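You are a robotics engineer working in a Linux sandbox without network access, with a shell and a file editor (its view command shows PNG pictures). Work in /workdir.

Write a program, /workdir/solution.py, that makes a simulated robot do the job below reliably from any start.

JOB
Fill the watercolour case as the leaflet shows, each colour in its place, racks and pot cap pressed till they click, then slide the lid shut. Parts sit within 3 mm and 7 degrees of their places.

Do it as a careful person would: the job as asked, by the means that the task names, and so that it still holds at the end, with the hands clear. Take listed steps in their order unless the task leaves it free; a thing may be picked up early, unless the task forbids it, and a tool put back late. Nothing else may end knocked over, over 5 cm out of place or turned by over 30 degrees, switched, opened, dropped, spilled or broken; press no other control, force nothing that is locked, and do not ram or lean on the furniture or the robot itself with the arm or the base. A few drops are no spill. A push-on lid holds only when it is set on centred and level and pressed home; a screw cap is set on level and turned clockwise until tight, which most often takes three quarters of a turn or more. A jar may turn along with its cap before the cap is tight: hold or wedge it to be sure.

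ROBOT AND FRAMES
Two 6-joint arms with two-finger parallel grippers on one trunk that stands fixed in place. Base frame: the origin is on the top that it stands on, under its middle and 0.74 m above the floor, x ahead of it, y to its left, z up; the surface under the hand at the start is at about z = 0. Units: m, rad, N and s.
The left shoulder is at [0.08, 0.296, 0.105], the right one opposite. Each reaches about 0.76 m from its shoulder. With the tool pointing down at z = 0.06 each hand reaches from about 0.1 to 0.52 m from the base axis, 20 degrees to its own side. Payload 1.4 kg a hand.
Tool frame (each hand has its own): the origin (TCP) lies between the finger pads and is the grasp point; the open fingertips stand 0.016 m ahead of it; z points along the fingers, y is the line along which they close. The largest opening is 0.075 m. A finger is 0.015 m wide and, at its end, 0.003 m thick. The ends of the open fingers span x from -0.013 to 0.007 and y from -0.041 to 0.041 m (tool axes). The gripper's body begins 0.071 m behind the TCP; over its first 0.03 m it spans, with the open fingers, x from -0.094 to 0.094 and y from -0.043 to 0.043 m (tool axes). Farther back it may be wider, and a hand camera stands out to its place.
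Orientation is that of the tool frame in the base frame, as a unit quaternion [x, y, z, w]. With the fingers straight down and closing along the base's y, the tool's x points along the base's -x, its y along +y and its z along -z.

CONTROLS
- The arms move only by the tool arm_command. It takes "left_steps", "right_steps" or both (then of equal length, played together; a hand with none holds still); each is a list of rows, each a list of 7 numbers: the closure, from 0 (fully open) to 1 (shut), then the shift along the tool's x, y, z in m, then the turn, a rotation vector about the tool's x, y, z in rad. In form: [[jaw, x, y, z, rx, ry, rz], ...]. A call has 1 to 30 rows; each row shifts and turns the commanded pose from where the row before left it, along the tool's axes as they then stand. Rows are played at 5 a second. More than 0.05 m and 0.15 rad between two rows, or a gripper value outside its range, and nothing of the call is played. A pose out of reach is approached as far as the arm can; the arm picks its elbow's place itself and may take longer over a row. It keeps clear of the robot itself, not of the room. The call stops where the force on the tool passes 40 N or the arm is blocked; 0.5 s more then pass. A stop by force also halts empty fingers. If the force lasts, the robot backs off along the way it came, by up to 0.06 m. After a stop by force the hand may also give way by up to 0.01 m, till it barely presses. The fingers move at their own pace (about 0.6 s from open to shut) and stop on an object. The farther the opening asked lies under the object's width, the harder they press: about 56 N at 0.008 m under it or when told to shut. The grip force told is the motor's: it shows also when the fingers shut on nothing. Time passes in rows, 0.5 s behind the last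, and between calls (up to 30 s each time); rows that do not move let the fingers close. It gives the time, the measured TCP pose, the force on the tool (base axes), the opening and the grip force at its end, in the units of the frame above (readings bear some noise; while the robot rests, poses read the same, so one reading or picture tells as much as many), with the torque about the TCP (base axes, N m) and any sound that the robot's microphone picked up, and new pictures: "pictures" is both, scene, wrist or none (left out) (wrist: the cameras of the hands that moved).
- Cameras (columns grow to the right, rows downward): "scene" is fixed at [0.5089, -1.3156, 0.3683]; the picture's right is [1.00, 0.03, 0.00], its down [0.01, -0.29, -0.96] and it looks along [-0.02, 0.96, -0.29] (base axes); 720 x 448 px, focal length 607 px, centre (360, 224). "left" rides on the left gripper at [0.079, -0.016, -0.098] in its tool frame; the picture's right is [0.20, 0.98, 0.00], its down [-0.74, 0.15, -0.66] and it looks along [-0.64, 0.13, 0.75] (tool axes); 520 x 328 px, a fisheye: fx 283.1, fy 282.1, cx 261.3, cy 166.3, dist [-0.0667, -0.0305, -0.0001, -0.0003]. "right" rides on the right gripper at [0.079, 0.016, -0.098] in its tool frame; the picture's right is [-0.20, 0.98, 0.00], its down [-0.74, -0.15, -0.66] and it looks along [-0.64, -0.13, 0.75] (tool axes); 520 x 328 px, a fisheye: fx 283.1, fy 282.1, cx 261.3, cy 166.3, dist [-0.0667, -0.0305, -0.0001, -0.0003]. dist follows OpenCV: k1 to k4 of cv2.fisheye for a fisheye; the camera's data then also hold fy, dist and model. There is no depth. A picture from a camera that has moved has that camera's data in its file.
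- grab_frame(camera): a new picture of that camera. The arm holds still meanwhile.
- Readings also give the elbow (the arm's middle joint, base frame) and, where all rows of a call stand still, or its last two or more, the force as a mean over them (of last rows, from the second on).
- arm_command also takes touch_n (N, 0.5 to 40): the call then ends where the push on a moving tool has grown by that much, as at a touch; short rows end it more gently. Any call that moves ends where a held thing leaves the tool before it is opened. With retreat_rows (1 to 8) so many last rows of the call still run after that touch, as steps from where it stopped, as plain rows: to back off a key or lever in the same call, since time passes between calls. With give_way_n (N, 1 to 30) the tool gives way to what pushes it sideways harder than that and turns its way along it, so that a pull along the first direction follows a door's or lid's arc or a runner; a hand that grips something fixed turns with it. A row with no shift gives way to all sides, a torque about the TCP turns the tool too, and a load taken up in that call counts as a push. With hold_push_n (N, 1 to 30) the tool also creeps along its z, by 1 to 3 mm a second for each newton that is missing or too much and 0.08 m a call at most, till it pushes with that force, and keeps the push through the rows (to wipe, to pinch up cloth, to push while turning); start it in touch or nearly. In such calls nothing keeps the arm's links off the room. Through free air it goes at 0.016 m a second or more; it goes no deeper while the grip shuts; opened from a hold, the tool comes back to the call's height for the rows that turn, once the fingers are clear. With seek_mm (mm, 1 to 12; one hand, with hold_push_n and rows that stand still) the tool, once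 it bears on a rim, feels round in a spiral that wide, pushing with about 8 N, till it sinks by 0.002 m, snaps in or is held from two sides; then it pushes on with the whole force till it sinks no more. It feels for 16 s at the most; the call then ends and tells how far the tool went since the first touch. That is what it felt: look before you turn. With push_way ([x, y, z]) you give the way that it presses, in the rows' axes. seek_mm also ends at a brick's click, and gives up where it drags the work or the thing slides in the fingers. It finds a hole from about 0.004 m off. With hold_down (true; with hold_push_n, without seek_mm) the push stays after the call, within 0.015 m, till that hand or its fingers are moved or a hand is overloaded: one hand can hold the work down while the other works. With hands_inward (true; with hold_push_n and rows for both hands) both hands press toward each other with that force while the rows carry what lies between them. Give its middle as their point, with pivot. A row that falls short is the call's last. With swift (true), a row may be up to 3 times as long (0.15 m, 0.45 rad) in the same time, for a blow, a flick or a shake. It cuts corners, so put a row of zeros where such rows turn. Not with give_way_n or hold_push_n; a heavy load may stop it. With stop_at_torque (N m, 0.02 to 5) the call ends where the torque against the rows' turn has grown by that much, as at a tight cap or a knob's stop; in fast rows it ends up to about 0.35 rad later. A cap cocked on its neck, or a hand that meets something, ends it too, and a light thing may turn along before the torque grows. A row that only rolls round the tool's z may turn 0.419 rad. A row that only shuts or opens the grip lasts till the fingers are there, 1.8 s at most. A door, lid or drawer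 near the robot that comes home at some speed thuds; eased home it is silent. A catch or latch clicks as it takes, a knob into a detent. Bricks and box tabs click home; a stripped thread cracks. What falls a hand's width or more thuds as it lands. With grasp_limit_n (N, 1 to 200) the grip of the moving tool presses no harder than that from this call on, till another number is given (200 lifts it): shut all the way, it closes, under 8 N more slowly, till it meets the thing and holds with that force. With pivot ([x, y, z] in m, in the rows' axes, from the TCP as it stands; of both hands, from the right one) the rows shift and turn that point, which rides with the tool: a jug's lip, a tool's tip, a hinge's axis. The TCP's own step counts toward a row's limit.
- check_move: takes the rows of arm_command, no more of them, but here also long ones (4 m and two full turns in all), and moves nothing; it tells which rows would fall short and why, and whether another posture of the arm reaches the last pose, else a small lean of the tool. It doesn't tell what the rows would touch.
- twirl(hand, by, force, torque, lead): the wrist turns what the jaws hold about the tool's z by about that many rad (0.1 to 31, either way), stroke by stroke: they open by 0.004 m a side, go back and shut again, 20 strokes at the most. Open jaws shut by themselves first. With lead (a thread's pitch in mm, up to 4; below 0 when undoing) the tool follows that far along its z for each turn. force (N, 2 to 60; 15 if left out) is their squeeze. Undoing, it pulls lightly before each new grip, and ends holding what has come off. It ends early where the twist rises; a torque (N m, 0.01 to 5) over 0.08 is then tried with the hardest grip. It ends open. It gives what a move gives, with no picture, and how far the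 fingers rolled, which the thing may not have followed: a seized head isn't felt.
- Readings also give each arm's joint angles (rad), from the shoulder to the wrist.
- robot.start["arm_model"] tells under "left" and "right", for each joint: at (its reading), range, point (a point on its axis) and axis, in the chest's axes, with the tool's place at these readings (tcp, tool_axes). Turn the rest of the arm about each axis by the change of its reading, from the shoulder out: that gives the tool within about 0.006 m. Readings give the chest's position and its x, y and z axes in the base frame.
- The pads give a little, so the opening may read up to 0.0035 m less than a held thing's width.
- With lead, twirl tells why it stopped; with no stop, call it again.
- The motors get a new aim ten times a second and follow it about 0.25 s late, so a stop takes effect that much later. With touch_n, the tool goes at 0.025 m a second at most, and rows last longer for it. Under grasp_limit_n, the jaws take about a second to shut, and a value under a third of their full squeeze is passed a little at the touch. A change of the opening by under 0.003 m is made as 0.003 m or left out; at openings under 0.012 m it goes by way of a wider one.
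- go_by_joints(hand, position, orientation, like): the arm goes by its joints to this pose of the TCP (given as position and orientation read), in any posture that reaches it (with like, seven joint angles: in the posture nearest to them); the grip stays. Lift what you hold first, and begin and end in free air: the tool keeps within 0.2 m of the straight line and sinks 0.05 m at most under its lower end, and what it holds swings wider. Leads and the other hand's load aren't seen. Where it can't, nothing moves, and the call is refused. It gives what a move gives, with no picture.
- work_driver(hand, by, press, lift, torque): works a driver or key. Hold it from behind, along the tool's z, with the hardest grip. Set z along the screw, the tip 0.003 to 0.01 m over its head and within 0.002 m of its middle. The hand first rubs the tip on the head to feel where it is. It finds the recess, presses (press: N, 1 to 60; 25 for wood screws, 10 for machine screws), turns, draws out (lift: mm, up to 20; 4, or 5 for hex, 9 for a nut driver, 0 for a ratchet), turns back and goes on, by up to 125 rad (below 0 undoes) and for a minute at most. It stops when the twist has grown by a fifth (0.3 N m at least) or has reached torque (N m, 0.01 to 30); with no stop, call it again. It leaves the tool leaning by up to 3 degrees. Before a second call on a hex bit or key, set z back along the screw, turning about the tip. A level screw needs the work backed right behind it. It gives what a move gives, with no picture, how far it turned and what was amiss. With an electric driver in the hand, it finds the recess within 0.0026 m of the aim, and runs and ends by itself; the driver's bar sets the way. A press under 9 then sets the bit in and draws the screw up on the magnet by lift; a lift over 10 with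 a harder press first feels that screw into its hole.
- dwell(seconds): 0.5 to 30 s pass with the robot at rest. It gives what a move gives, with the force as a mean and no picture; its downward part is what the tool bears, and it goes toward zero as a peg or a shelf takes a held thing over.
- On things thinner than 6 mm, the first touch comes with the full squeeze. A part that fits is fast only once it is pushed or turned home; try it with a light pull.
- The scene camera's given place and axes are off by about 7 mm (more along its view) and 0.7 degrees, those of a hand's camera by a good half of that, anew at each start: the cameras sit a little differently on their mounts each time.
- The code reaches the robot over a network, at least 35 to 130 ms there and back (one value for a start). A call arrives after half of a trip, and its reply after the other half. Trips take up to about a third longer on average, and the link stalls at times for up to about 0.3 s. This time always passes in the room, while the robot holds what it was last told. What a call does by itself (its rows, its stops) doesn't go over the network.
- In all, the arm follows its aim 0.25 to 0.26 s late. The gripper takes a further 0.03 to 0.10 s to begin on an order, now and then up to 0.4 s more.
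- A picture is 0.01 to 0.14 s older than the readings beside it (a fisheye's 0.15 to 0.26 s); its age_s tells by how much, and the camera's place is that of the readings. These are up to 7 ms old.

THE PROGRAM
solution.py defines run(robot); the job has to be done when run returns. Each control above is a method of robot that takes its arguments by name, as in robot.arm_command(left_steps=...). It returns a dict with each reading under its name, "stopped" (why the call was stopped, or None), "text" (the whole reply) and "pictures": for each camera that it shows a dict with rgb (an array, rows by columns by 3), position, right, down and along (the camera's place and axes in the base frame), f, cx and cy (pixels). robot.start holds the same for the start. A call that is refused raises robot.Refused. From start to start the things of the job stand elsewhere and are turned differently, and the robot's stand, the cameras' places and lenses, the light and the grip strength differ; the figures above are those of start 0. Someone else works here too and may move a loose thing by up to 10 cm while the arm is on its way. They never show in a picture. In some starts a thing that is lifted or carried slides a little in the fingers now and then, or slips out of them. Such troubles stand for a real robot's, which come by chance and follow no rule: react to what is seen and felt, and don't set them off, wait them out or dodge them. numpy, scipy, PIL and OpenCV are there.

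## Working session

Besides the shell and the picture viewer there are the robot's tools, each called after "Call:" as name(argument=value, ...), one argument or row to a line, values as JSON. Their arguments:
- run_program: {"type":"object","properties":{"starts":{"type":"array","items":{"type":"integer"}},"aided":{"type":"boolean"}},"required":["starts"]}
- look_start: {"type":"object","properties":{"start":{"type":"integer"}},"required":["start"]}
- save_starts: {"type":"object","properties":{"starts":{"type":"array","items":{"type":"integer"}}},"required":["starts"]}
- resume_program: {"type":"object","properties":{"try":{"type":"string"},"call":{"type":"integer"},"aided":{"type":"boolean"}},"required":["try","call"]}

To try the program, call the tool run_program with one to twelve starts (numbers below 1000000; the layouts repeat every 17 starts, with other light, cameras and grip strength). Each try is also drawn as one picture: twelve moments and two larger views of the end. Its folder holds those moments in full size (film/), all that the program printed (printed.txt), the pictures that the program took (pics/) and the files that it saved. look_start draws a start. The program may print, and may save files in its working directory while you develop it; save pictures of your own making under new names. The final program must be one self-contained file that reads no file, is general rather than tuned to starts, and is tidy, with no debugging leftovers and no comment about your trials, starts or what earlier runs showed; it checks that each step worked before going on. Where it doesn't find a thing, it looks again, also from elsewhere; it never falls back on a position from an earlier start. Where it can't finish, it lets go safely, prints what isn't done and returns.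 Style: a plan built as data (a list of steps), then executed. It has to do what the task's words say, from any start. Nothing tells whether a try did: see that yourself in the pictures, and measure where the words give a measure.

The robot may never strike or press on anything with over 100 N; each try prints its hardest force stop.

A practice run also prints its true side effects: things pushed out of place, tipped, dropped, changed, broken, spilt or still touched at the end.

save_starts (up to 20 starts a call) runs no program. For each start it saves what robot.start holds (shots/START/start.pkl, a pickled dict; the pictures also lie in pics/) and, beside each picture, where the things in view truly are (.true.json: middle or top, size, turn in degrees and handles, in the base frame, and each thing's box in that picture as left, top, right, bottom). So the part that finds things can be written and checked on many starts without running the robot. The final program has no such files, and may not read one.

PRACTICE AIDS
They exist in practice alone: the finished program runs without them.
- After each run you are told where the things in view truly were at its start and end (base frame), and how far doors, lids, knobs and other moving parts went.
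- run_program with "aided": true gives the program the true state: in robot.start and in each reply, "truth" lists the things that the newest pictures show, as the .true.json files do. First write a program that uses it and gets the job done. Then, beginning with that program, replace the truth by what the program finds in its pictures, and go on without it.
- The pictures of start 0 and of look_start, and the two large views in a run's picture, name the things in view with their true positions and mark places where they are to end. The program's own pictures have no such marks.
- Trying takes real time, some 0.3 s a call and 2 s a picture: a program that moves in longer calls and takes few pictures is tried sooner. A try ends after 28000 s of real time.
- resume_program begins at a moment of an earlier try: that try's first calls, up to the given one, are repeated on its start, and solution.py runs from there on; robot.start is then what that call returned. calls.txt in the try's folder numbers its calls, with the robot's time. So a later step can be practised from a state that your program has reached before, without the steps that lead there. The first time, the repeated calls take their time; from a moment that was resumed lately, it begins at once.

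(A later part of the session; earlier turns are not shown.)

```bash
cd /workdir && f(){ W=110 ./nn.sh $1 $2 $3 | grep "creep\|pinch gap" | sed 's/T(.*//; s/creep //' | tr '\n' ';' | sed 's/  */ /g'; echo; echo; }; f 063_start78 646 659; f 063_start78 803 814; f 063_start84 836 848; f 063_start84 975 991; f 063_start80 711 728; python3 vw.py 063_start78 646 682 803 >/dev/null; cp pics/a.png pics/b.png; python3 vw.py 063_start84 836 975 >/dev/null;python3 -c "
import cv2,numpy as np
cv2.imwrite('pics/a.png',np.vstack([cv2.imread('pics/b.png'),cv2.imread('pics/a.png')]))"
```

```text
650 0.0 3.7 [ 0.4 -3.7 3.1] gap 40.3 ;651 0.0 -1.2 [0.2 1.2 3.5] gap 40.3 ;652 -3.0 -7.2 [0.8 7.2 3.3] gap 17.0 ;653 0.0 -4.9 [0.9 4.9 3.5] gap 17.0 ;654 0.0 -2.1 [1.4 2.1 3.6] gap 17.0 ;655 0.0 -1.4 [1.4 1.4 2.3] gap 17.0 ;656 0.0 2.0 [ 1.5 -2. 3.1] gap 17.0 ;657 6.3 1.9 [ 1.6 -1.9 3.3] gap 13.8 ;658 6.3 5.8 [ 1.4 -5.8 2.9] gap 13.8 ;659 pinch gap 0.0 ;

806 0.0 2.7 [ 0.8 -2.7 1.6] gap 33.0 ;807 0.0 1.8 [ 0.8 -1.8 1.6] gap 33.0 ;808 0.0 -0.8 [0.5 0.8 1.6] gap 33.0 ;809 -3.0 -4.4 [-0.9 4.4 2.5] gap 19.8 ;810 2.8 -0.3 [-1.4 0.3 2.6] gap 19.8 ;811 2.8 2.6 [-1.7 -2.6 2. ] gap 19.8 ;812 9.0 5.4 [-2. -5.4 2.6] gap 16.6 ;813 9.0 8.3 [-2.4 -8.3 2. ] gap 16.6 ;814 pinch gap 3.2 ;

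841 0.0 2.2 [ 0.5 -2.2 -0.3] gap 21.7 ;842 0.0 -0.4 [0.1 0.4 0.6] gap 21.7 ;843 -3.0 -1.9 [0.5 1.9 0.3] gap 15.6 ;844 -3.0 -2.5 [0.5 2.5 1. ] gap 15.6 ;845 2.6 1.0 [ 1. -1. -0.1] gap 15.4 ;846 2.6 3.0 [ 1.3 -3. -0.7] gap 15.4 ;847 7.1 6.2 [ 1.6 -6.2 -1.5] gap 12.4 ;848 pinch gap 0.0 ;

981 0.0 3.5 [-1.7 -3.5 1.6] gap 24.8 ;982 0.0 0.8 [-2.2 -0.8 1.4] gap 24.8 ;983 -3.0 -1.1 [-1.8 1.1 1.7] gap 13.8 ;984 -3.0 -2.9 [-1.4 2.9 0.8] gap 13.9 ;985 2.2 -0.5 [-0.1 0.5 1.3] gap 13.8 ;986 2.2 0.5 [ 1. -0.5 0.8] gap 13.7 ;987 2.2 2.5 [ 1.4 -2.5 0.7] gap 13.7 ;988 6.6 3.6 [ 1.8 -3.6 1. ] gap 10.5 ;989 6.6 5.2 [ 2. -5.2 1.1] gap 10.3 ;990 6.6 7.5 [ 2.7 -7.5 0.5] gap 10.5 ;991 pinch gap 3.3 ;

715 0.0 1.4 [ 0.5 -1.4 7.4] gap 36.4 ;716 0.0 -0.9 [0.8 0.9 7.4] gap 36.4 ;717 -3.0 -7.4 [2.7 7.4 9.4] gap 17.1 ;718 -0.2 -3.6 [3.4 3.6 7.7] gap 17.1 ;719 -0.2 -2.7 [3.9 2.7 5.6] gap 16.8 ;720 -0.2 -1.7 [3.1 1.7 7.6] gap 16.8 ;721 -0.2 -1.4 [3.2 1.4 6.9] gap 16.8 ;722 -0.2 0.1 [ 3.1 -0.1 7.4] gap 16.8 ;723 6.1 0.6 [ 3.2 -0.6 7. ] gap 13.6 ;724 6.1 1.2 [ 3.1 -1.2 7.4] gap 13.6 ;725 6.1 4.2 [ 2.8 -4.2 7.4] gap 13.6 ;726 6.1 4.6 [ 2.9 -4.6 6.8] gap 13.6 ;727 6.1 7.2 [ 2.4 -7.2 7.3] gap 13.6 ;728 pinch gap 2.4 ;
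```

View /workdir/pics/a.png

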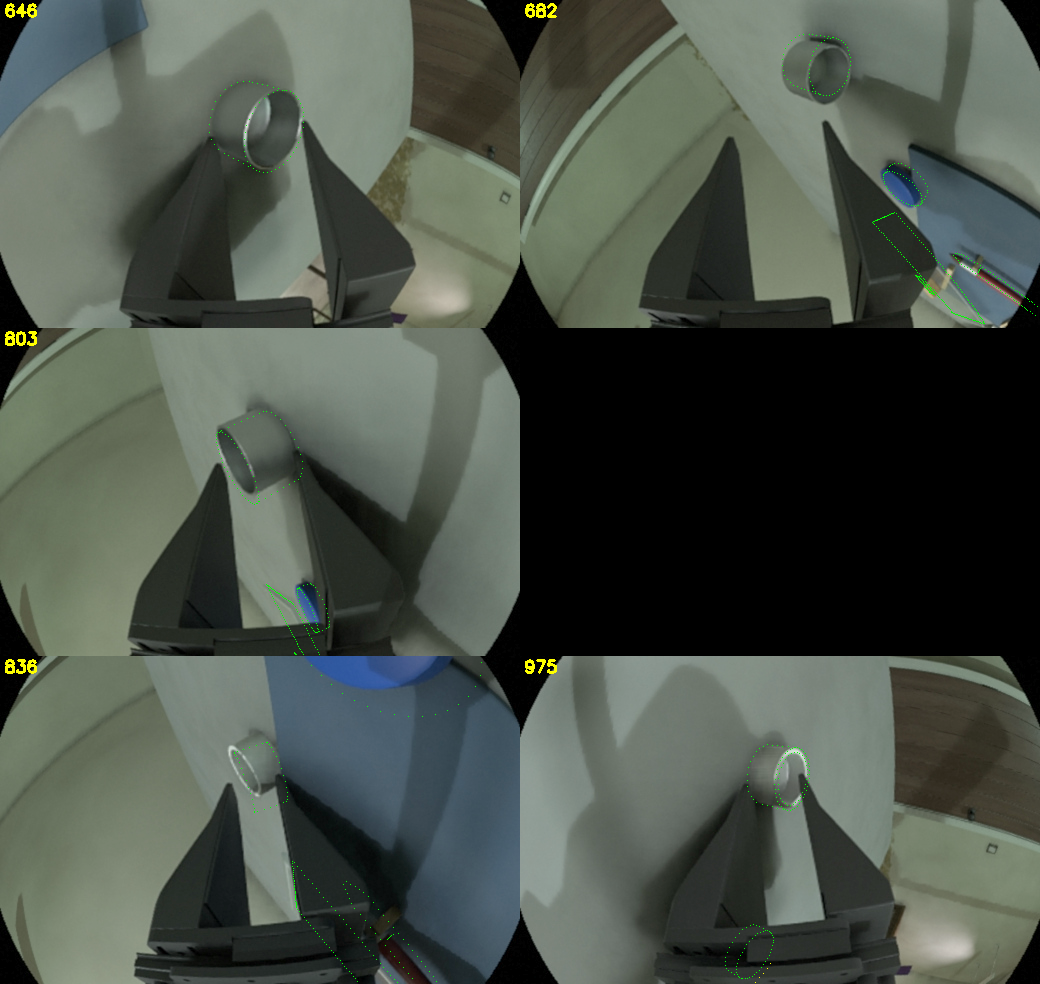

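```bash
cd /workdir && cat > t118.py <<'EOF'
from vw import *
r=sys.argv[1];V,L=views_of(r)
for e in L:
    if int(sys.argv[2])<=e[0]<=int(sys.argv[3]) and 'right_position' in e[3] and e[1]!='grab_frame':
        d=e[3];print(e[0],e[1][:3],'L',np.round(d['left_position'],2),np.round(np.delete(d['left_joint angles'],2),2),'R',np.round(d['right_position'],2),np.round(np.delete(d['right_joint angles'],2),2))
EOF
python3 t118.py 063_start73 1 6;  python3 t118.py 063_start73 47 52; python3 t118.py 063_start73 66 70; python3 t118.py 063_start73 510 513; W=200 ./nn.sh 063_start73 497 513;  grep -B14 "TROUBLE click" runs/063_start73/notes.txt | cut -c1-150; grep -B6 "TROUBLE lid" runs/063_start71/notes.txt | cut -c1-150
```

```text
2 go_ L [0.3  0.24 0.14] [0.2  0.07 1.69 1.39 1.56 0.19] R [ 0.19 -0.63  0.12] [-1.09  0.39  1.39  1.36  1.58 -1.07]
3 go_ L [0.3  0.24 0.14] [0.2  0.07 1.69 1.39 1.56 0.19] R [ 0.19 -0.63  0.12] [-1.09  0.39  1.39  1.36  1.58 -1.07]
4 go_ L [0.3  0.24 0.14] [0.2  0.07 1.69 1.39 1.56 0.19] R [ 0.19 -0.63  0.12] [-1.09  0.39  1.39  1.36  1.58 -1.07]
5 arm L [0.24 0.26 0.38] [ 0.18 -0.56  1.3   1.4   1.56  0.17] R [ 0.19 -0.63  0.12] [-1.09  0.39  1.39  1.36  1.58 -1.07]
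6 arm L [0.16 0.37 0.44] [-0.61 -0.73  1.18  1.4   1.6   0.11] R [ 0.19 -0.63  0.12] [-1.09  0.39  1.39  1.36  1.58 -1.07]
47 arm L [-0.02  0.37  0.43] [-2.43 -0.74  1.18  1.43  1.58 -0.02] R [ 0.47 -0.43  0.18] [-0.4   0.53  0.94  1.45  1.55  1.3 ]
49 go_ L [-0.03  0.37  0.43] [-2.43 -0.73  1.18  1.43  1.58 -0.02] R [ 0.48 -0.43  0.18] [-0.4   0.53  0.94  1.46  1.55  1.3 ]
50 arm L [-0.03  0.37  0.43] [-2.43 -0.73  1.18  1.43  1.58 -0.02] R [ 0.24 -0.01  0.09] [ 1.08  0.36  1.52  1.21  1.58 -0.6 ]
51 arm L [-0.03  0.37  0.43] [-2.43 -0.73  1.18  1.43  1.58 -0.02] R [0.2  0.01 0.08] [ 1.24  0.35  1.57  1.19  1.58 -0.81]
52 go_ L [-0.03  0.37  0.43] [-2.43 -0.73  1.18  1.43  1.58 -0.02] R [0.2  0.01 0.08] [ 1.23  0.35  1.57  1.19  1.58 -0.81]
66 arm L [-0.03  0.37  0.43] [-2.43 -0.73  1.18  1.43  1.58 -0.02] R [0.05 0.1  0.17] [ 1.67  0.53  0.96  1.44  1.7  -0.09]
68 go_ L [-0.03  0.37  0.43] [-2.43 -0.73  1.18  1.43  1.58 -0.02] R [0.05 0.1  0.17] [ 1.67  0.53  0.96  1.44  1.7  -0.09]
69 arm L [-0.03  0.37  0.43] [-2.43 -0.73  1.18  1.42  1.58 -0.02] R [ 0.18 -0.08  0.11] [0.88 0.23 1.68 1.44 1.38 0.3 ]
70 go_ L [-0.03  0.37  0.43] [-2.43 -0.73  1.18  1.42  1.58 -0.02] R [ 0.18 -0.08  0.12] [0.88 0.23 1.68 1.44 1.37 0.3 ]
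511 arm L [-0.03  0.37  0.44] [-2.43 -0.73  1.18  1.41  1.57 -0.02] R [ 0.08 -0.02  0.17] [ 1.55  0.08  1.56  1.36  1.63 -0.05]
513 arm L [-0.03  0.37  0.44] [-2.43 -0.73  1.18  1.41  1.57 -0.02] R [ 0.27 -0.3   0.17] [ 0.3  -0.33  1.96  1.43  1.65 -1.56]
497 spot pan teal ['0.36'] [1.3 -2.2 -0.3 | 0.0 0.0 0.2] tilt 0
497 TROUBLE teal pan the pan is not where it was t3 605s
513   >> the right forearm leant on something, up to 5 N
513 TROUBLE teal pan the right arm was held up: it fell short t4 620s
241 press 6 [-3.3 -0.4 3.2 | 0.2 0.4 -0.5] [-0.2 -1.   9.9] None
242 press 12 [-3.1 -0.4 2.8 | 0.2 0.4 -0.5] [ 0.6 -0.3 16. ] None
243 press 17 [-3.0 -0.5 2.3 | 0.2 0.4 -0.5] [ 1.3 -1.2 20.1] None
244 press 22 [-3.7 -0.2 1.4 | 0.3 0.6 -0.5] [ 0.5  0.1 25.4] None
245 press 28 [-5.0 0.2 -1.3 | 0.4 1.1 -0.5] [ 0.8  0.1 30.4] None
247 PRESSED 
250 case 0.70 n 895 [0.9 -0.3 -0.6 | -0.6 0.0 0.1]
252 press 6 [-3.7 -0.9 1.8 | -0.0 0.7 -0.4] [ 0.5 -0.1  8.7] None
253 press 12 [-3.5 -0.9 1.1 | -0.0 0.8 -0.4] [ 1.  -0.3 14.6] None
254 press 17 [-3.5 -0.9 0.8 | -0.0 0.8 -0.4] [ 1.1 -0.1 21.2] None
255 press 22 [-4.4 -0.8 -0.2 | -0.0 1.0 -0.4] [ 0.9  0.7 25.4] None
256 press 28 [-5.5 -0.6 -2.3 | 0.1 1.4 -0.4] [ 0.9  0.1 29.8] None
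258 PRESSED 
258 EXC 
258 TROUBLE click the cool rack there was no click t2 386s
724 == slide case right 43
728 case 0.67 n 385 [0.9 0.1 -1.9 | -0.4 1.0 -0.1]
729 miss [ -6.5  -5.3 -18.9]
731 settle [ -5.1  -7.2 -15. ] [-16000.0 43000.0 39000.0 | -4583.7 -57.3 -859.4] [-7400.0 7900.0 4900.0 | -653.2 -57.3 -171.9]
732   >> stops so far: 1, the hardest at 47 N | stopped in row 3 (right hand): the force on the tool passed its limit at 47 N (the readings are from a
732 EXC 
732 TROUBLE lid the right arm was held up: stopped in row 3 (right hand): the force on the tool passed its limit at 47 N (the readings are from after 
```

```bash
cd /workdir && wc -l src/*.py && cat src/d_arm.py
```

```text
   247 src/a_geometry.py
   432 src/b_vision.py
   144 src/c_scene.py
   247 src/d_arm.py
    83 src/e_calibration.py
   163 src/f_parts.py
   218 src/g_room.py
   116 src/h_survey.py
   127 src/i_find.py
   206 src/j_grasps.py
   166 src/j_slides.py
   464 src/k_handler.py
   398 src/l_worker.py
    52 src/m_plan.py
  3063 total


# ---------------------------------------------------------------- one arm

FULL_GAP = 0.075
PAD = np.array([0.00075, 0, 0.0125])    # the point of the pads that takes a part, in the tool frame
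PLAY = 0.001 * np.array([3.5, 1, 0.5, 2.5, 3.5, 2])      # a link trails its motor by this much
STIFFNESS = np.array([80, 80, 80, 10, 10, 10])           # of the motors, in N m per rad
OFFSETS, SAG, MOUNT = slice(0, 6), slice(6, 9), slice(9, 15)
ERROR_DOUBT = np.array([0.03] + [0.05] * 5 + [0.03] * 3 + [0.004] * 3 + [0.012] * 3)


def levers(q):
    """How far out the hand hangs from the shoulder, the elbow and the wrist, in the joints' places."""
    slope = q[..., 1] + q[..., 2] - np.pi / 2
    wrist = -0.13 * np.sin(slope + q[..., 3] - np.pi / 2)
    elbow = wrist + FOREARM[0] * np.cos(slope) + FOREARM[1] * np.sin(slope)
    return np.stack([elbow + UPPER_ARM * np.sin(q[..., 1]), elbow, wrist], -1)


class Arm:
    """An arm with what is known of its errors. Joint angles are the links' true ones unless named motor or aim."""

    def __init__(self, robot, name):
        self.robot, self.name, self.side = robot, name, 1 if name == "left" else -1
        points = robot.start["arm_model"][name]["point"]
        self.root = np.round(robot.start["chest position"], 2) * (1, 1, 0) + (*points[0][:2], robot.start["chest position"][2])
        self.errors = np.zeros(len(ERROR_DOUBT))
        self.motor, self.way = None, np.zeros(6)
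        self.clicks = 0                 # of parts that it heard click home, less those that it heard pop out
        self.read(robot.start)
        self.nominal_mount = inv(forward(self.root, self.motor)) @ View(robot.start["pictures"][name]).T
        self.aim, self.synced = self.motor.copy(), False
        self.rub, self.stops = np.ones(6), np.full(6, 2)    # each joint's friction over the usual, and from how many stops
        self.opening = self.gap
        self.held = self.hold = None    # the part in the fingers, and its pose in the tool frame
        self.grasp = None               # how it was taken
        self.gain = np.ones(3)          # the camera's white balance
        self.probe = View(robot.start["pictures"][name])    # to try out what a picture would show
        self.probe.T = self.mount
        self.probe.blocked |= self.probe.cover([np.vstack(finger_hulls(gap)[:4]) for gap in (0, FULL_GAP)] + finger_hulls(0)[4:], 4)
        self.probe.blocked[:12] = self.probe.blocked[-12:] = True

    def read(self, reply):
        j, s = reply[self.name + "_joint angles"], self.side
        motor = np.array([-s * j[0], j[1], j[3], j[4], s * (j[5] - np.pi / 2), s * j[6]])
        position = forward(self.root, motor)[:3, 3]
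        J = jacobian(self.root, motor, position)[:3]
        motor += J.T @ np.linalg.solve(J @ J.T + 0.02 * np.eye(3), reply[self.name + "_position"] - position)
        if self.motor is not None:
            self.way = np.clip(self.way + (motor - self.motor) / np.maximum(PLAY, 0.002), -1, 1)
        self.motor, self.reply = motor, reply
        self.gap = reply[self.name + "_finger_gap"]
        self.listen(reply)

    def listen(self, reply):
        heard = reply.get("heard") or ""
        self.clicks += heard.count("snap") - heard.count("pop")
        return reply

    def bend(self, q):
        """True minus motor angles, without the play."""
        bend = np.zeros(np.shape(q)) + self.errors[OFFSETS]
        bend[..., 1:4] += self.errors[SAG] * levers(q)
        return bend

    def joints(self, motor, way):
        return motor + self.bend(motor) - PLAY * way

    @property
    def q(self):
        return self.joints(self.motor, self.way)

    @property
    def tool(self):
        return forward(self.root, self.q)

    @property
    def mount(self):
        return nudge(self.nominal_mount, self.errors[MOUNT])

    @property
    def load(self):
        """Balls round what is held, in the tool frame."""
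        return None if self.held is None else placed(self.hold, self.held.kind.balls)

    @property
    def empty(self):
        """Whether the fingers have shut farther than what they took would let them."""
        return self.gap < max(self.grasp.width - 0.005, 0.001)

    def friction(self, q):
        """How far a moving motor trails its aim."""
        shoulder, _, wrist = np.abs(levers(q))
        return 0.001 * self.rub * (7, np.clip(66 * shoulder - 2, 8, 30), 18, 13 + 35 * wrist, 13, 14)

    def strain(self, q, point, force):
        """How far the motors must be aimed past their angles for a point of the tool to exert a force."""
        return jacobian(self.root, q, apply(forward(self.root, q), point))[:3].T @ force / STIFFNESS

    def give(self, way):
        """How far the pads give way to a newton along a way."""
        return self.strain(self.q, PAD, way) ** 2 @ STIFFNESS

    def droop(self, q):
        """How far the weight of the arm and of what it holds takes the motors past their aim."""
        load = 0 if self.held is None else self.strain(q, self.hold[:3, 3], self.held.kind.weight * UP)
        return np.r_[0, levers(q) * (0.014, 0.005, 0.02), 0, 0] - load

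    def lag(self):
        """How far the motors trail their aim, in units of their friction."""
        return (self.aim + self.droop(self.q) - self.motor) / self.friction(self.q)

    def slack(self, q):
        """How far the motors stay from their limits at these angles; -1 where there are none."""
        motor = q - self.bend(q)
        return np.nan_to_num(np.minimum(motor - JOINT_LOW, JOINT_HIGH - motor).min(-1), nan=-1)

    def self_gap(self, q, gap):
        """How clear of the robot itself the hand is for the controller, which goes by the motors' angles."""
        upper, _, tool = arm_balls(self.root, q - self.bend(q))
        hand = placed(tool, hand_balls(self.side, gap))
        foot = (box_distance(hand[..., :3] - self.root * (1, 1, 0), -FOOT, FOOT) - hand[..., 3]).min(-1)
        return np.min([foot, ball_gap(hand, upper[..., 2:, :]), ball_gap(hand, MAST_BALLS[:10])], 0)

    def balls(self):
        upper, fore, tool = arm_balls(self.root, self.q)
        return np.vstack([upper, fore, placed(tool, hand_balls(self.side, self.gap))])

    def outline(self, q):
        """Fewer and larger balls round the arm at some angles."""
        upper, fore, tool = arm_balls(self.root, q)
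        return np.vstack([upper, fore, placed(tool, HAND_OUTLINE)])

    def reach(self, tools):
        """The angles for poses of the tool, which are leant outward about the pads where the elbow or the wrist needs it."""
        pads = apply(tools, PAD)
        axes = np.cross(unit((pads - self.root) * (1, 1, 0)), UP)
        q = inverse(self.root, pose(pads) @ rot(np.multiply.outer(np.arange(0, 0.25, 0.005), axes)) @ pose(-pads) @ tools)
        motor = q - self.bend(q)
        able = (motor[..., 2] > JOINT_LOW[2] + 0.06) * (1 + (motor[..., 3] < JOINT_HIGH[3] - 0.05))
        if not able.any(0).all():
            raise Trouble(f"the {self.name} arm can't reach")
        return np.take_along_axis(q, able.argmax(0)[None, ..., None], 0)[0]

    def sync(self):
        """Tell the controller the motors' aim anew, since steps add up with small errors; failing that, where they stand."""
        for aim in np.clip([self.aim] * self.synced + [self.motor], JOINT_LOW + 0.01, JOINT_HIGH - 0.01):
            T = forward(self.root, aim)
            with suppress(self.robot.Refused):
                self.read(self.robot.go_by_joints(
                    hand=self.name, position=T[:3, 3].tolist(), orientation=Rotation.from_matrix(T[:3, :3]).as_quat().tolist(),
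                    like=list(self.reply[self.name + "_joint angles"])))
                self.aim, self.synced = aim, True
                return
        self.aim, self.synced = self.motor.copy(), False

    def play(self, aims, pace=0.04, still=0, **options):
        """Lead the motors' aim through a list of angles, by at most pace metres a row."""
        path = [self.aim]
        for aim in np.clip(np.reshape(aims, (-1, 6)), JOINT_LOW, JOINT_HIGH):
            poses = forward(self.root, np.linspace(path[-1], aim, 9))
            steps = between(poses[:-1], poses[1:])
            count = 8 * max(norm(steps[:, :3]).max() / pace, norm(steps[:, 3:]).max() / min(0.135, 5 * pace))
            path += list(np.linspace(path[-1], aim, int(count) + 2)[1:])
        path += path[-1:] * still
        for first in range(1, len(path), 30):
            aims = np.array([self.aim] + path[first:first + 30])
            poses = forward(self.root, aims)
            steps = inv(poses[:-1]) @ poses[1:]
            rows = np.c_[np.full(len(steps), np.clip(1 - self.opening / FULL_GAP, 0, 1)), steps[:, :3, 3], rotvec(steps)]
            reply = self.robot.arm_command(**{self.name + "_steps": rows.tolist()}, **options)
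            self.read(reply)
            self.aim, short = aims[-1], "out of reach" in reply["text"]
            if (reply["stopped"] or "leant on" in reply["text"] or np.abs(self.aim - self.motor).max() > 0.35
                    or short and norm(between(poses[-1], forward(self.root, self.motor))[:3]) > 0.03):
                self.aim, self.synced = self.motor.copy(), False
                raise Trouble(f"the {self.name} arm was held up: {reply['stopped'] or 'it fell short'}")
            if short:
                self.sync()

    def follow(self, path, pace=0.04, still=1, forces=(0 * UP,), point=PAD, **options):
        """Lead the links through a list of angles, aiming ahead by the friction, the play and the forces to bear on with."""
        aims, last, play, run = [], self.q, self.way, np.zeros(6)
        lead = np.clip(self.lag(), -0.7, 0.7)
        shares = np.linspace(0, len(forces) - 1, len(path) + 1)[1:]
        for q, force in zip(path, np.transpose([np.interp(shares, range(len(forces)), f) for f in np.transpose(forces)])):
            step = np.where(np.abs(q - last) > 0.002, q - last, 0)
            last, run = last + step, np.where(run * step < 0, 0, run) + step
            lead, play = (np.where(step, np.sign(step), old) for old in (lead, play))
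            aims.append(q - self.bend(q - self.bend(q)) + PLAY * play + self.friction(q) * lead - self.droop(q)
                        + self.strain(q, point, force))
        self.play(aims, pace, still, **options)
        if still and not np.any(forces) and self.tool[2, 3] > 0.07:
            self.stops = self.stops + (np.abs(run) > 0.035)
            self.rub = self.rub * (1 + (np.abs(run) > 0.035) * np.clip(lead * self.lag() - 1, -0.7, 0.7) / self.stops)

    def glide(self, *targets, pace=0.012, **options):
        """Lead the tool along straight lines through poses."""
        poses = [self.tool]
        for T in targets:
            start, step = poses[-1], between(poses[-1], T)
            shares = np.linspace(0, 1, 2 + int(max(norm(step[:3]), 0.15 * norm(step[3:])) / max(0.9 * pace, 0.005)))
            poses += [nudge(start, share * step) for share in shares[1:]]
        self.follow(self.reach(np.array(poses[1:])), pace, **options)

    def miss(self, T):
        """Where the pads are, from where they would be at a pose and in its axes."""
        return apply(inv(T) @ self.tool, PAD) - PAD

    def settle(self, T, allowed):
        """Make up, joint by joint, for what the friction has left of the way to a pose; False if the pads stay too far off."""
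        for _ in range(3):
            if np.all(np.abs(self.miss(T)) < allowed):
                return True
            step = self.reach(T[None])[0] - self.q
            way = np.sign(step) * (np.abs(step) > 0.0015)
            stuck = np.maximum(0.7 - way * self.lag(), 0) * self.friction(self.q) + (1 - way * self.way) * PLAY
            self.play([self.aim + step + way * stuck], 0.012, still=2)
            note("settle", self.miss(T) / MM, np.round(step * 1000), np.round(self.lag(), 1))
        return np.all(np.abs(self.miss(T)) < allowed)

    def push(self, force, point=PAD, **options):
        """Aim the motors so that a point of the tool bears on what it touches with a force."""
        strain = self.strain(self.q, point, force)
        self.play([self.motor - self.droop(self.q) + strain + np.clip(strain, -self.friction(self.q), self.friction(self.q))], **options)

    def grip(self, opening, **options):
        self.opening = opening
        self.play([], still=2, **options)

    def look(self, bodies):
        """A picture, in which the balls bodies stand in the way."""
        view = View(self.listen(self.robot.grab_frame(camera=self.name))["pictures"][self.name])
        view.arm, view.motor, view.way, view.gap, view.bodies = self, self.motor, self.way, self.gap, bodies
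        self.locate(view)
        self.mask(view)
        return view

    def locate(self, view):
        view.tool = forward(self.root, self.joints(view.motor, view.way))
        view.T = view.tool @ self.mount

    def mask(self, view):
        view.balance(self.gain)
        fingers = view.cover([apply(view.tool, hull) for hull in finger_hulls(view.gap)], 3)
        view.blocked = view.off_lens | fingers | view.cover_balls(view.bodies)
```

```bash
cd /workdir && cat src/g_room.py src/h_survey.py
```

```text
# ---------------------------------------------------------------- the room and ways through it

WALL = 0.17
SLATS = [((13, y - 4, 0), (113, y + 4, 14)) for y in (75, -75)]
BRUSH_RESTS = [((-57, y - 3, 0), (-39, y + 3, 13.5)) for y in (55, -48)]
PRONGS = [((x - 2, y - 3, 0), (x + 2, y + 3, 20)) for x in (-55, -41) for y in (55, -48)]
FORKS = [((x - 3, -7.5, 0), (x + 3, 7.5, 34)) for x in (-110, 26.5)]
UPRIGHT, FOLDED, TUCKED = np.array([[0, -0.15, 1.7, 1.3, 0, 0], [0, -0.75, 2.15, 1.2, 0, 0], [0, -0.72, 1.2, 1.4, 0, 0]])
HEADROOM = 0.02


def posture(reach, height, tilt):
    """The angles that hold the tool so far out and up, tilted outward by so many degrees."""
    return inverse(0.105 * UP, shift(reach, 0, height) @ rot_y(-tilt * DEG) @ DOWN)


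def moved(arm, q, way):
    """Angles near q that shift the tool by about a way."""
    J = jacobian(arm.root, q, forward(arm.root, q)[:3, 3]) * np.array([1, 1, 1, 0.15, 0.15, 0.15])[:, None]
    q = q + J.T @ np.linalg.solve(J @ J.T + 0.0005 * np.eye(6), np.r_[way, 0, 0, 0])
    return np.clip(q, JOINT_LOW + arm.bend(q) + 0.02, JOINT_HIGH + arm.bend(q) - 0.02)


class Room:
    """What is known to stand where, and how clear of it an arm stays."""

    def __init__(self, arms, bench):
        self.arms, self.bench = arms, bench
        self.leaflet, self.leaflet_doubt = bench, (0.035, 0.15)
        self.wall = WALL - 0.02     # till the bench has been measured
        self.boards, self.case, self.parts = [], None, []
        self.mishaps = []       # the tool's poses at troubles, to be shunned
        self.phantoms = []      # the kinds and places of parts that a close look didn't find
        self.random = np.random.default_rng(0)

    def other(self, arm):
        return self.arms[1 - self.arms.index(arm)]

    def bodies(self, arm, q):
        """Balls round the parts of the robot that may stand in the way of an arm's camera."""
        return np.vstack([MAST_BALLS, arm_balls(arm.root, q)[0], self.other(arm).balls()])

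    def look(self, arm):
        return arm.look(self.bodies(arm, arm.q))

    def put_case(self, T):
        self.case.T = level(T)
        for part in self.parts:
            if part.seat is not None:
                part.T = self.case.T @ part.seat

    def missing(self, kind):
        return kind.count - sum(part.kind is kind for part in self.parts)

    def vacant(self, part):
        """Whether a part could be where it seems to be, and not in another one or in a wall of the case."""
        others = [other for other in self.parts if other.kind is not LID_KIND
                  and not (part.kind is PAN_KIND and other.kind is RACK_KIND and other.seat is not None)]
        balls = placed(inv(self.case.T) @ part.T, part.kind.balls)
        depth = max((balls[:, 3] - box_distance(balls[:, :3], *MM * np.array(wall))).max() for wall in CASE_WALLS[:4])
        return depth < 0.0035 and not any(part.overlaps(other) for other in others)

    def name_paints(self):
        for pan, name in match_paints(self.parts)[0].items():
            pan.colour = name

    def behind_walls(self, points, eye):
        return behind(apply(inv(self.case.T), points), apply(inv(self.case.T), eye), CASE_WALLS[:4])

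    def ground(self, points, soft=0.001, grow=0.0):
        """The height of the table or board under points."""
        half = MM * np.array(BOARD_SIZE) + grow
        beside = [box_distance(apply(inv(board.T), points)[..., :2], -half, half) for board in self.boards]
        return MM * BOARD_HEIGHT * ramp(np.min(beside, 0), soft, -soft)

    def furniture(self):
        """The boards and the case as boxes: a pose, and a low and a high corner in mm."""
        if self.case is None:
            return [(self.bench, (-600, -750, 0), (0, 750, CASE_HEIGHT))]
        return ([(board.T, *board.kind.boxes[0]) for board in self.boards]
                + [(self.boards[1].T, *box) for box in SLATS + BRUSH_RESTS]
                + [(self.case.T, *box) for box in CASE_WALLS + FORKS])

    def boxes(self, skip=()):
        prongs = [(board.T, *box) for board in self.boards[1:] for box in PRONGS]
        return self.furniture() + prongs + [(part.T, *box) for part in self.parts if part not in skip for box in part.kind.boxes]

    def support(self, points, grow):
        """The height of what lies under points, loose parts aside, with each thing grown a little."""
        heights = np.zeros(len(points))
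        for T, low, high in self.furniture() + [(part.T, *part.kind.boxes[0]) for part in self.parts if part.seat is not None]:
            over = box_distance(apply(inv(T), points)[:, :2], MM * np.array(low[:2]), MM * np.array(high[:2])) < grow
            heights[over] = np.maximum(heights[over], T[2, 3] + MM * high[2])
        return heights

    def settled(self, kind, T, grow=0.0):
        """The pose in which a part comes to rest if let down from the level pose T."""
        points = apply(T, kind.surface)
        points = points[points[:, 2] < points[:, 2].min() + 0.0008]
        support = self.support(points, grow)
        middle, slope = apply(T, kind.middle), np.zeros(2)
        for step in (0.07, 0.012, 0.002):
            slopes = slope + step * np.c_[(*combinations(around(6, 1), around(6, 1)),)]
            lifts = (support - points[:, 2] - slopes @ (points - middle)[:, :2].T).max(1)
            best = (lifts + 0.0005 * norm(slopes)).argmin()
            slope = slopes[best]
        return pose(middle + lifts[best] * UP) @ rot((slope[1], -slope[0], 0)) @ pose(-middle) @ T

    def low_gap(self, balls, boxes):
        """The gap between balls and the table with these boxes on it, as far as it is small."""
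        gaps = balls[..., 2] - balls[..., 3]
        low = gaps < MM * CASE_HEIGHT + 2 * HEADROOM
        near, least = balls[low], gaps[low]
        for T, *corners in boxes if len(near) else ():
            corners = MM * np.array(corners)
            centre, size = apply(T, corners.mean(0)), norm(corners[1] - corners[0]) / 2 + 2 * HEADROOM
            close = norm(near[:, :2] - centre[:2]) - near[:, 3] < size
            gap = box_distance(apply(inv(T), near[close, :3]), *corners) - near[close, 3]
            least[close] = np.minimum(least[close], gap)
        gaps[low] = least
        return gaps.min(-1)

    def plan_gap(self, poses, outline, boxes):
        """Seen from above, how far an outline at each pose stays from boxes, the robot, the leaflet and the table's edge."""
        depth, width = np.array(self.leaflet_doubt) / MM
        boxes = boxes + [(pose(arm.root), *upright(*FOOT / MM)) for arm in self.arms] + [(np.eye(4), *upright(70, 70, 0))]
        boxes.append((self.leaflet, (-depth, -LEAFLET_WIDTH - width, 0), (300, LEAFLET_WIDTH + width, 0)))
        gaps, size = np.full(len(poses), 2 * HEADROOM), norm(outline).max() + 2 * HEADROOM
        for T, low, high, sign in [(*box, 1) for box in boxes] + [(self.bench, (-570, -700), (WALL / MM, 700), -1)]:
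            def gap(points):
                return sign * box_distance(points[..., :2], MM * np.array(low[:2]), MM * np.array(high[:2]))
            near = (gaps > -0.03) & (gap(apply(inv(T), poses[:, :3, 3])) < size)
            gaps[near] = np.minimum(gaps[near], gap(apply(inv(T) @ poses[near], outline)).min(-1))
        return gaps

    def high_gap(self, balls):
        """The gap between balls and the leaflet, the wall and the camera mast."""
        x, y, z = np.moveaxis(apply(inv(self.leaflet), balls[..., :3]), -1, 0)
        (back, top), (depth, width) = MM * np.array(LEAFLET_TOP), self.leaflet_doubt
        leaflet = np.max([(z * back - x * top) / np.hypot(back, top) - depth, np.abs(y) - MM * LEAFLET_WIDTH - width, z - top - depth], 0)
        wall = self.wall - apply(inv(self.bench), balls[..., :3])[..., 0]
        return np.minimum((np.minimum(leaflet, wall) - balls[..., 3]).min(-1), ball_gap(balls, MAST_BALLS))

    def clearance(self, arm, q, gap, load=None, boxes=None, planning=False):
        """How clear of everything an arm is at each of the angles q, with load as balls in the tool frame."""
        upper, fore, tool = arm_balls(arm.root, q)
        balls = hand_balls(arm.side, gap) if load is None else np.vstack([load, hand_balls(arm.side, gap)])
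        hand = placed(tool, balls)
        whole = np.concatenate([hand[..., ::2, :], hand[..., -1:, :], fore, upper[..., 3:, :]], -2)
        other = self.other(arm)
        other = other.outline(self.parked(other) if planning else other.q)
        return np.min([self.low_gap(np.concatenate([hand, fore[..., -2:, :]], -2), self.boxes([arm.held]) if boxes is None else boxes),
                       self.high_gap(whole), ball_gap(whole, other) - 0.025,
                       2 * arm.self_gap(q, gap), 0.7 * arm.slack(q)], 0)

    def way_out(self, arm, q, length):
        """The shift of the tool, upward or aslant, that gets an arm clearest from some angles."""
        ways = length * unit(UP + np.vstack([0 * UP, *apply(rot_z(np.arange(8) * np.pi / 4), np.outer((0.5, 1.2), (1, 0, 0)))]))
        paths = np.array([np.linspace(q, moved(arm, q, way), 7) for way in ways])
        gaps = np.minimum(self.clearance(arm, paths, arm.gap, arm.load), np.linspace(0.004, 0.03, 7))
        return ways[(gaps.mean(1) + 0.008 * ways[:, 2] / length).argmax()]

    def route(self, arm, goal):
        """Angles that lead to goal with headroom, which is less only near the ends; short steps where it is small."""
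        start, random = arm.q, self.random
        gap = max(arm.gap, arm.opening)
        boxes = self.boxes([arm.held]) + [(self.bench, (-600, -750, 0), (0, 750, CASE_HEIGHT - 15))]    # the case may be anywhere

        def paced(vias):
            path = [start, *vias, goal]
            legs = [np.linspace(a, b, 3 + int(40 * np.abs(a - b) @ (0.7, 0.6, 0.5, 0.3, 0.3, 0.15))) for a, b in zip(path, path[1:])]
            q = np.vstack(legs)
            if arm.slack(q).min() < min(0.01, arm.slack(start)):
                return None
            gaps = self.clearance(arm, q, gap, arm.load, boxes)
            needed = [gaps[end] - 0.002 + 0.03 * np.abs(q - q[end]).max(1) for end in (0, -1)]
            if np.any(gaps < np.minimum(np.min(needed, 0), HEADROOM)):
                return None
            poses = forward(arm.root, q)
            steps = between(poses[:-1], poses[1:])
            lengths = np.max([norm(steps[:, :3]), 0.3 * norm(steps[:, 3:]), 0.3 * np.abs(np.diff(q, axis=0)).max(1)], 0)
            rows = np.r_[0, np.cumsum(lengths / np.clip(0.8 * gaps[1:], 0.01, 0.037))]
            return np.transpose([np.interp(np.linspace(0, rows[-1], int(rows[-1]) + 2)[1:], rows, angles) for angles in q.T])

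        def folded(q, like):
            return np.r_[q[0], like[1:5], q[5]]

        tries = [[]]
        for way in [height * UP for height in (0.02, 0.045, 0.08, 0.13)] + [self.way_out(arm, start, 0.05)]:
            a, b = moved(arm, start, way), moved(arm, goal, way)
            tries += [[a], [b], [a, b]]
        ends = [(start, goal), [moved(arm, q, self.way_out(arm, q, 0.06)) for q in (start, goal)]]
        for like in (posture(0.3, 0.17, 8), posture(0.17, 0.16, 5), FOLDED, TUCKED):
            for first, last in ends:
                a, b = folded(first, like), folded(last, like)
                tries += [[first, *vias, last] for vias in ([a], [b], [a, b])]
        for count in [1] * 30 + [2] * 120 + [3] * 60:
            yaws = np.sort(random.uniform(min(start[0], goal[0]) - 0.6, max(start[0], goal[0]) + 0.6, count))
            first, last = ends[random.integers(2)]
            tries.append([first, *(np.r_[yaw, random.choice([FOLDED, TUCKED, posture(random.uniform(0.16, 0.4), 0.17, 8)])[1:5],
                                         random.choice([start[5], goal[5], random.uniform(-2, 2)])]
                                   for yaw in yaws[::1 if goal[0] > start[0] else -1]), last])
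        for vias in tries:
            if (path := paced(vias)) is not None:
                return path
        raise Trouble(f"the {arm.name} arm has no free way")

    def travel(self, arm, goal, **options):
        arm.sync()
        arm.follow(self.route(arm, goal), **options)

    def parked(self, arm):
        """The angles that turn an arm away from the other one, folded over its base if there is little room."""
        yaws = np.outer(arm.side * np.array([1.5, 1.8, 2.1, 2.4, 1.1, 0.7, 0.3, 0, -0.4, -0.8]), np.eye(6)[0])
        goals = np.vstack([UPRIGHT + yaws[:5], TUCKED + yaws])
        return goals[np.argmax([min(self.high_gap(arm.outline(q)), 4 * HEADROOM) for q in goals])]


# ---------------------------------------------------------------- looking over the bench

VIEWPOINTS = np.array([posture(*place) + (yaw * DEG, 0, 0, 0, 0, roll * DEG)
                       for place in ((0.16, 0.16, 5), (0.28, 0.17, 8), (0.40, 0.17, 12), (0.48, 0.17, 27), (0.55, 0.15, 38))
                       for yaw in range(-140, 141, 10) for roll in (0, 80, -80)])


def scan(room, arm, points, least, gaps=None):
    """Take pictures until one more would show fewer than least points that need it."""
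    choices = VIEWPOINTS + room.random.uniform(-1, 1, VIEWPOINTS.shape) * (0.08, 0, 0, 0, 0.12, 0.15)
    choices = choices[room.clearance(arm, choices, FULL_GAP, arm.load) > HEADROOM]
    shown, probe = [], arm.probe
    for q in choices:
        probe.T = forward(arm.root, q) @ arm.mount
        rays, seen = probe.eye - points, probe.sees(probe.project(points), probe.blocked | probe.cover_balls(room.bodies(arm, q)))
        if room.case is not None:
            seen &= ~room.behind_walls(points, probe.eye)
        shown.append(seen * ramp(norm(rays), 0.46, 0.38) * ramp(unit(rays)[:, 2], 0.55, 0.68))
    need, shown, chosen, views = np.ones(len(points)), np.array(shown), [], []
    while np.minimum(shown, need).sum(1).max() >= least:
        best = np.minimum(shown, need).sum(1).argmax()
        chosen.append(best)
        need, shown[best] = np.maximum(need - 0.75 * shown[best], 0), 0
    while chosen:
        chosen.sort(key=lambda k: np.abs((choices[k] - arm.q) * (2, 1, 1, 1, 1, 0.7)).max())
        arm.opening = gaps[len(views) % len(gaps)] if gaps else arm.opening
        try:
            way = room.route(arm, choices[chosen.pop(0)])
        except Trouble:
            continue
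        arm.follow(way, still=2)
        views.append(room.look(arm))
    return views


def bench_points(room, whole=False):
    """Points all over the part of the table where things are laid out, or over the whole of it."""
    x, y = combinations(np.arange(-0.57, 0.16, 0.03), np.arange(-0.69, 0.7, 0.03))
    usual = (x > -0.55) & (x < 0.05) & (np.abs(y) < 0.52)
    points = apply(room.bench, np.c_[x, y, 0.01 + 0 * x])[((x < -0.01) | (np.abs(y) > 0.22)) & (usual | whole)]
    reach = np.min([norm(points[:, :2] - arm.root[:2]) for arm in room.arms], 0)
    return points[(reach > 0.06) & (reach < 0.8) & (norm(points[:, :2]) > 0.07)]


def showing(views, point, least=0.0):
    """The views that show a point, the best first."""
    return sorted((view for view in views if worth(view, point) > least), key=lambda view: -worth(view, point))


def calibrate(room, views):
    """Work out the arms' errors and where the boards, the case and the leaflet stand."""
    calibration = Calibration(room.arms)
    room.boards = [Part(BOARD_KIND, room.bench @ place) for place in BOARD_PLACES]

    def refine(landmarks, *passes):
        for coarse in passes:
            for view in views:
                view.arm.locate(view)
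                for landmark in landmarks:
                    calibration.sight(view, landmark, coarse)
            calibration.solve(5)
        for view in views:
            view.arm.locate(view)
            view.arm.mask(view)

    for arm in room.arms:
        own = [view for view in views if view.arm is arm]
        if own:
            arm.gain = grey_gain(np.vstack([view.rgb for view in own]), np.vstack([~view.blocked for view in own]))
        for view in own[:6]:
            arm.locate(view)
            calibration.sight(view, None)
            calibration.solve(1)
    refine([])
    near, far = sorted(room.boards, key=lambda board: -sum(worth(view, board.middle) for view in views))
    case = Part(CASE_KIND, room.bench @ shift(-0.25))
    for thing, reach, turn in ((near, 0.1, 5), (case, 0.25, 90), (far, 0.12, 5)):
        thing.T = find_box(views, room.bench, thing.kind, thing.T, reach, turn)
        if thing.T is None:
            raise Trouble(f"the {thing.kind.name} was not found")
        calibration.add(thing, (0.04, 0.04, 0.1) if thing is near else (0.02, 0.02, 0.1))
        refine(calibration.landmarks, True, True)
    room.case = case
    case.T = calibration.guesses[1] = open_end(case.T, views)
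    refine(calibration.landmarks, False, False)
    T = find_leaflet(views, room.bench)
    if T is not None:
        room.leaflet, room.leaflet_doubt = T, (0.005, 0.005)
        room.bench, room.wall = T @ shift(y=(inv(T) @ room.bench)[1, 3]), WALL


def open_end(T, views):
    """Of a pose of the case and the same turned end for end, the one that fits the pictures."""
    def agreement(T):
        fits = [fit(view, case_wire, T, (0.003,) * 3 + (0.01,) * 3) for view in showing(views, T[:3, 3])[:5]]
        return sum(found.score * found.count for found in fits)
    return max(T, T @ rot_z(np.pi), key=agreement)


def relocate(room, thing, views):
    """The pose of the case or of a board that may have been moved."""
    kind = thing.kind
    T = find_box(views, room.bench, kind, thing.T, *(0.2, 90) if kind is CASE_KIND else (0.1, 25))
    if T is None:
        raise Trouble(f"the {kind.name} was not found")
    for wire, doubt, reaches in ((kind.outline, 0.01, (24, 14, 8, 5)), (kind.wire, 0.003, (6, 4, 2.5))):
        for view in showing(views, T[:3, 3])[:4][::-1]:
            found = fit(view, wire, T, (doubt, doubt, 0.002, 0.01, 0.01, 6 * doubt), reaches)
            note("relocate %.2f n %d" % (found.score, found.count), between(T, found.T))
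            if found.score > 0.4:
                T = level(found.T)
        if kind is CASE_KIND and wire is kind.outline:
            T = open_end(T, views)
    return T
```

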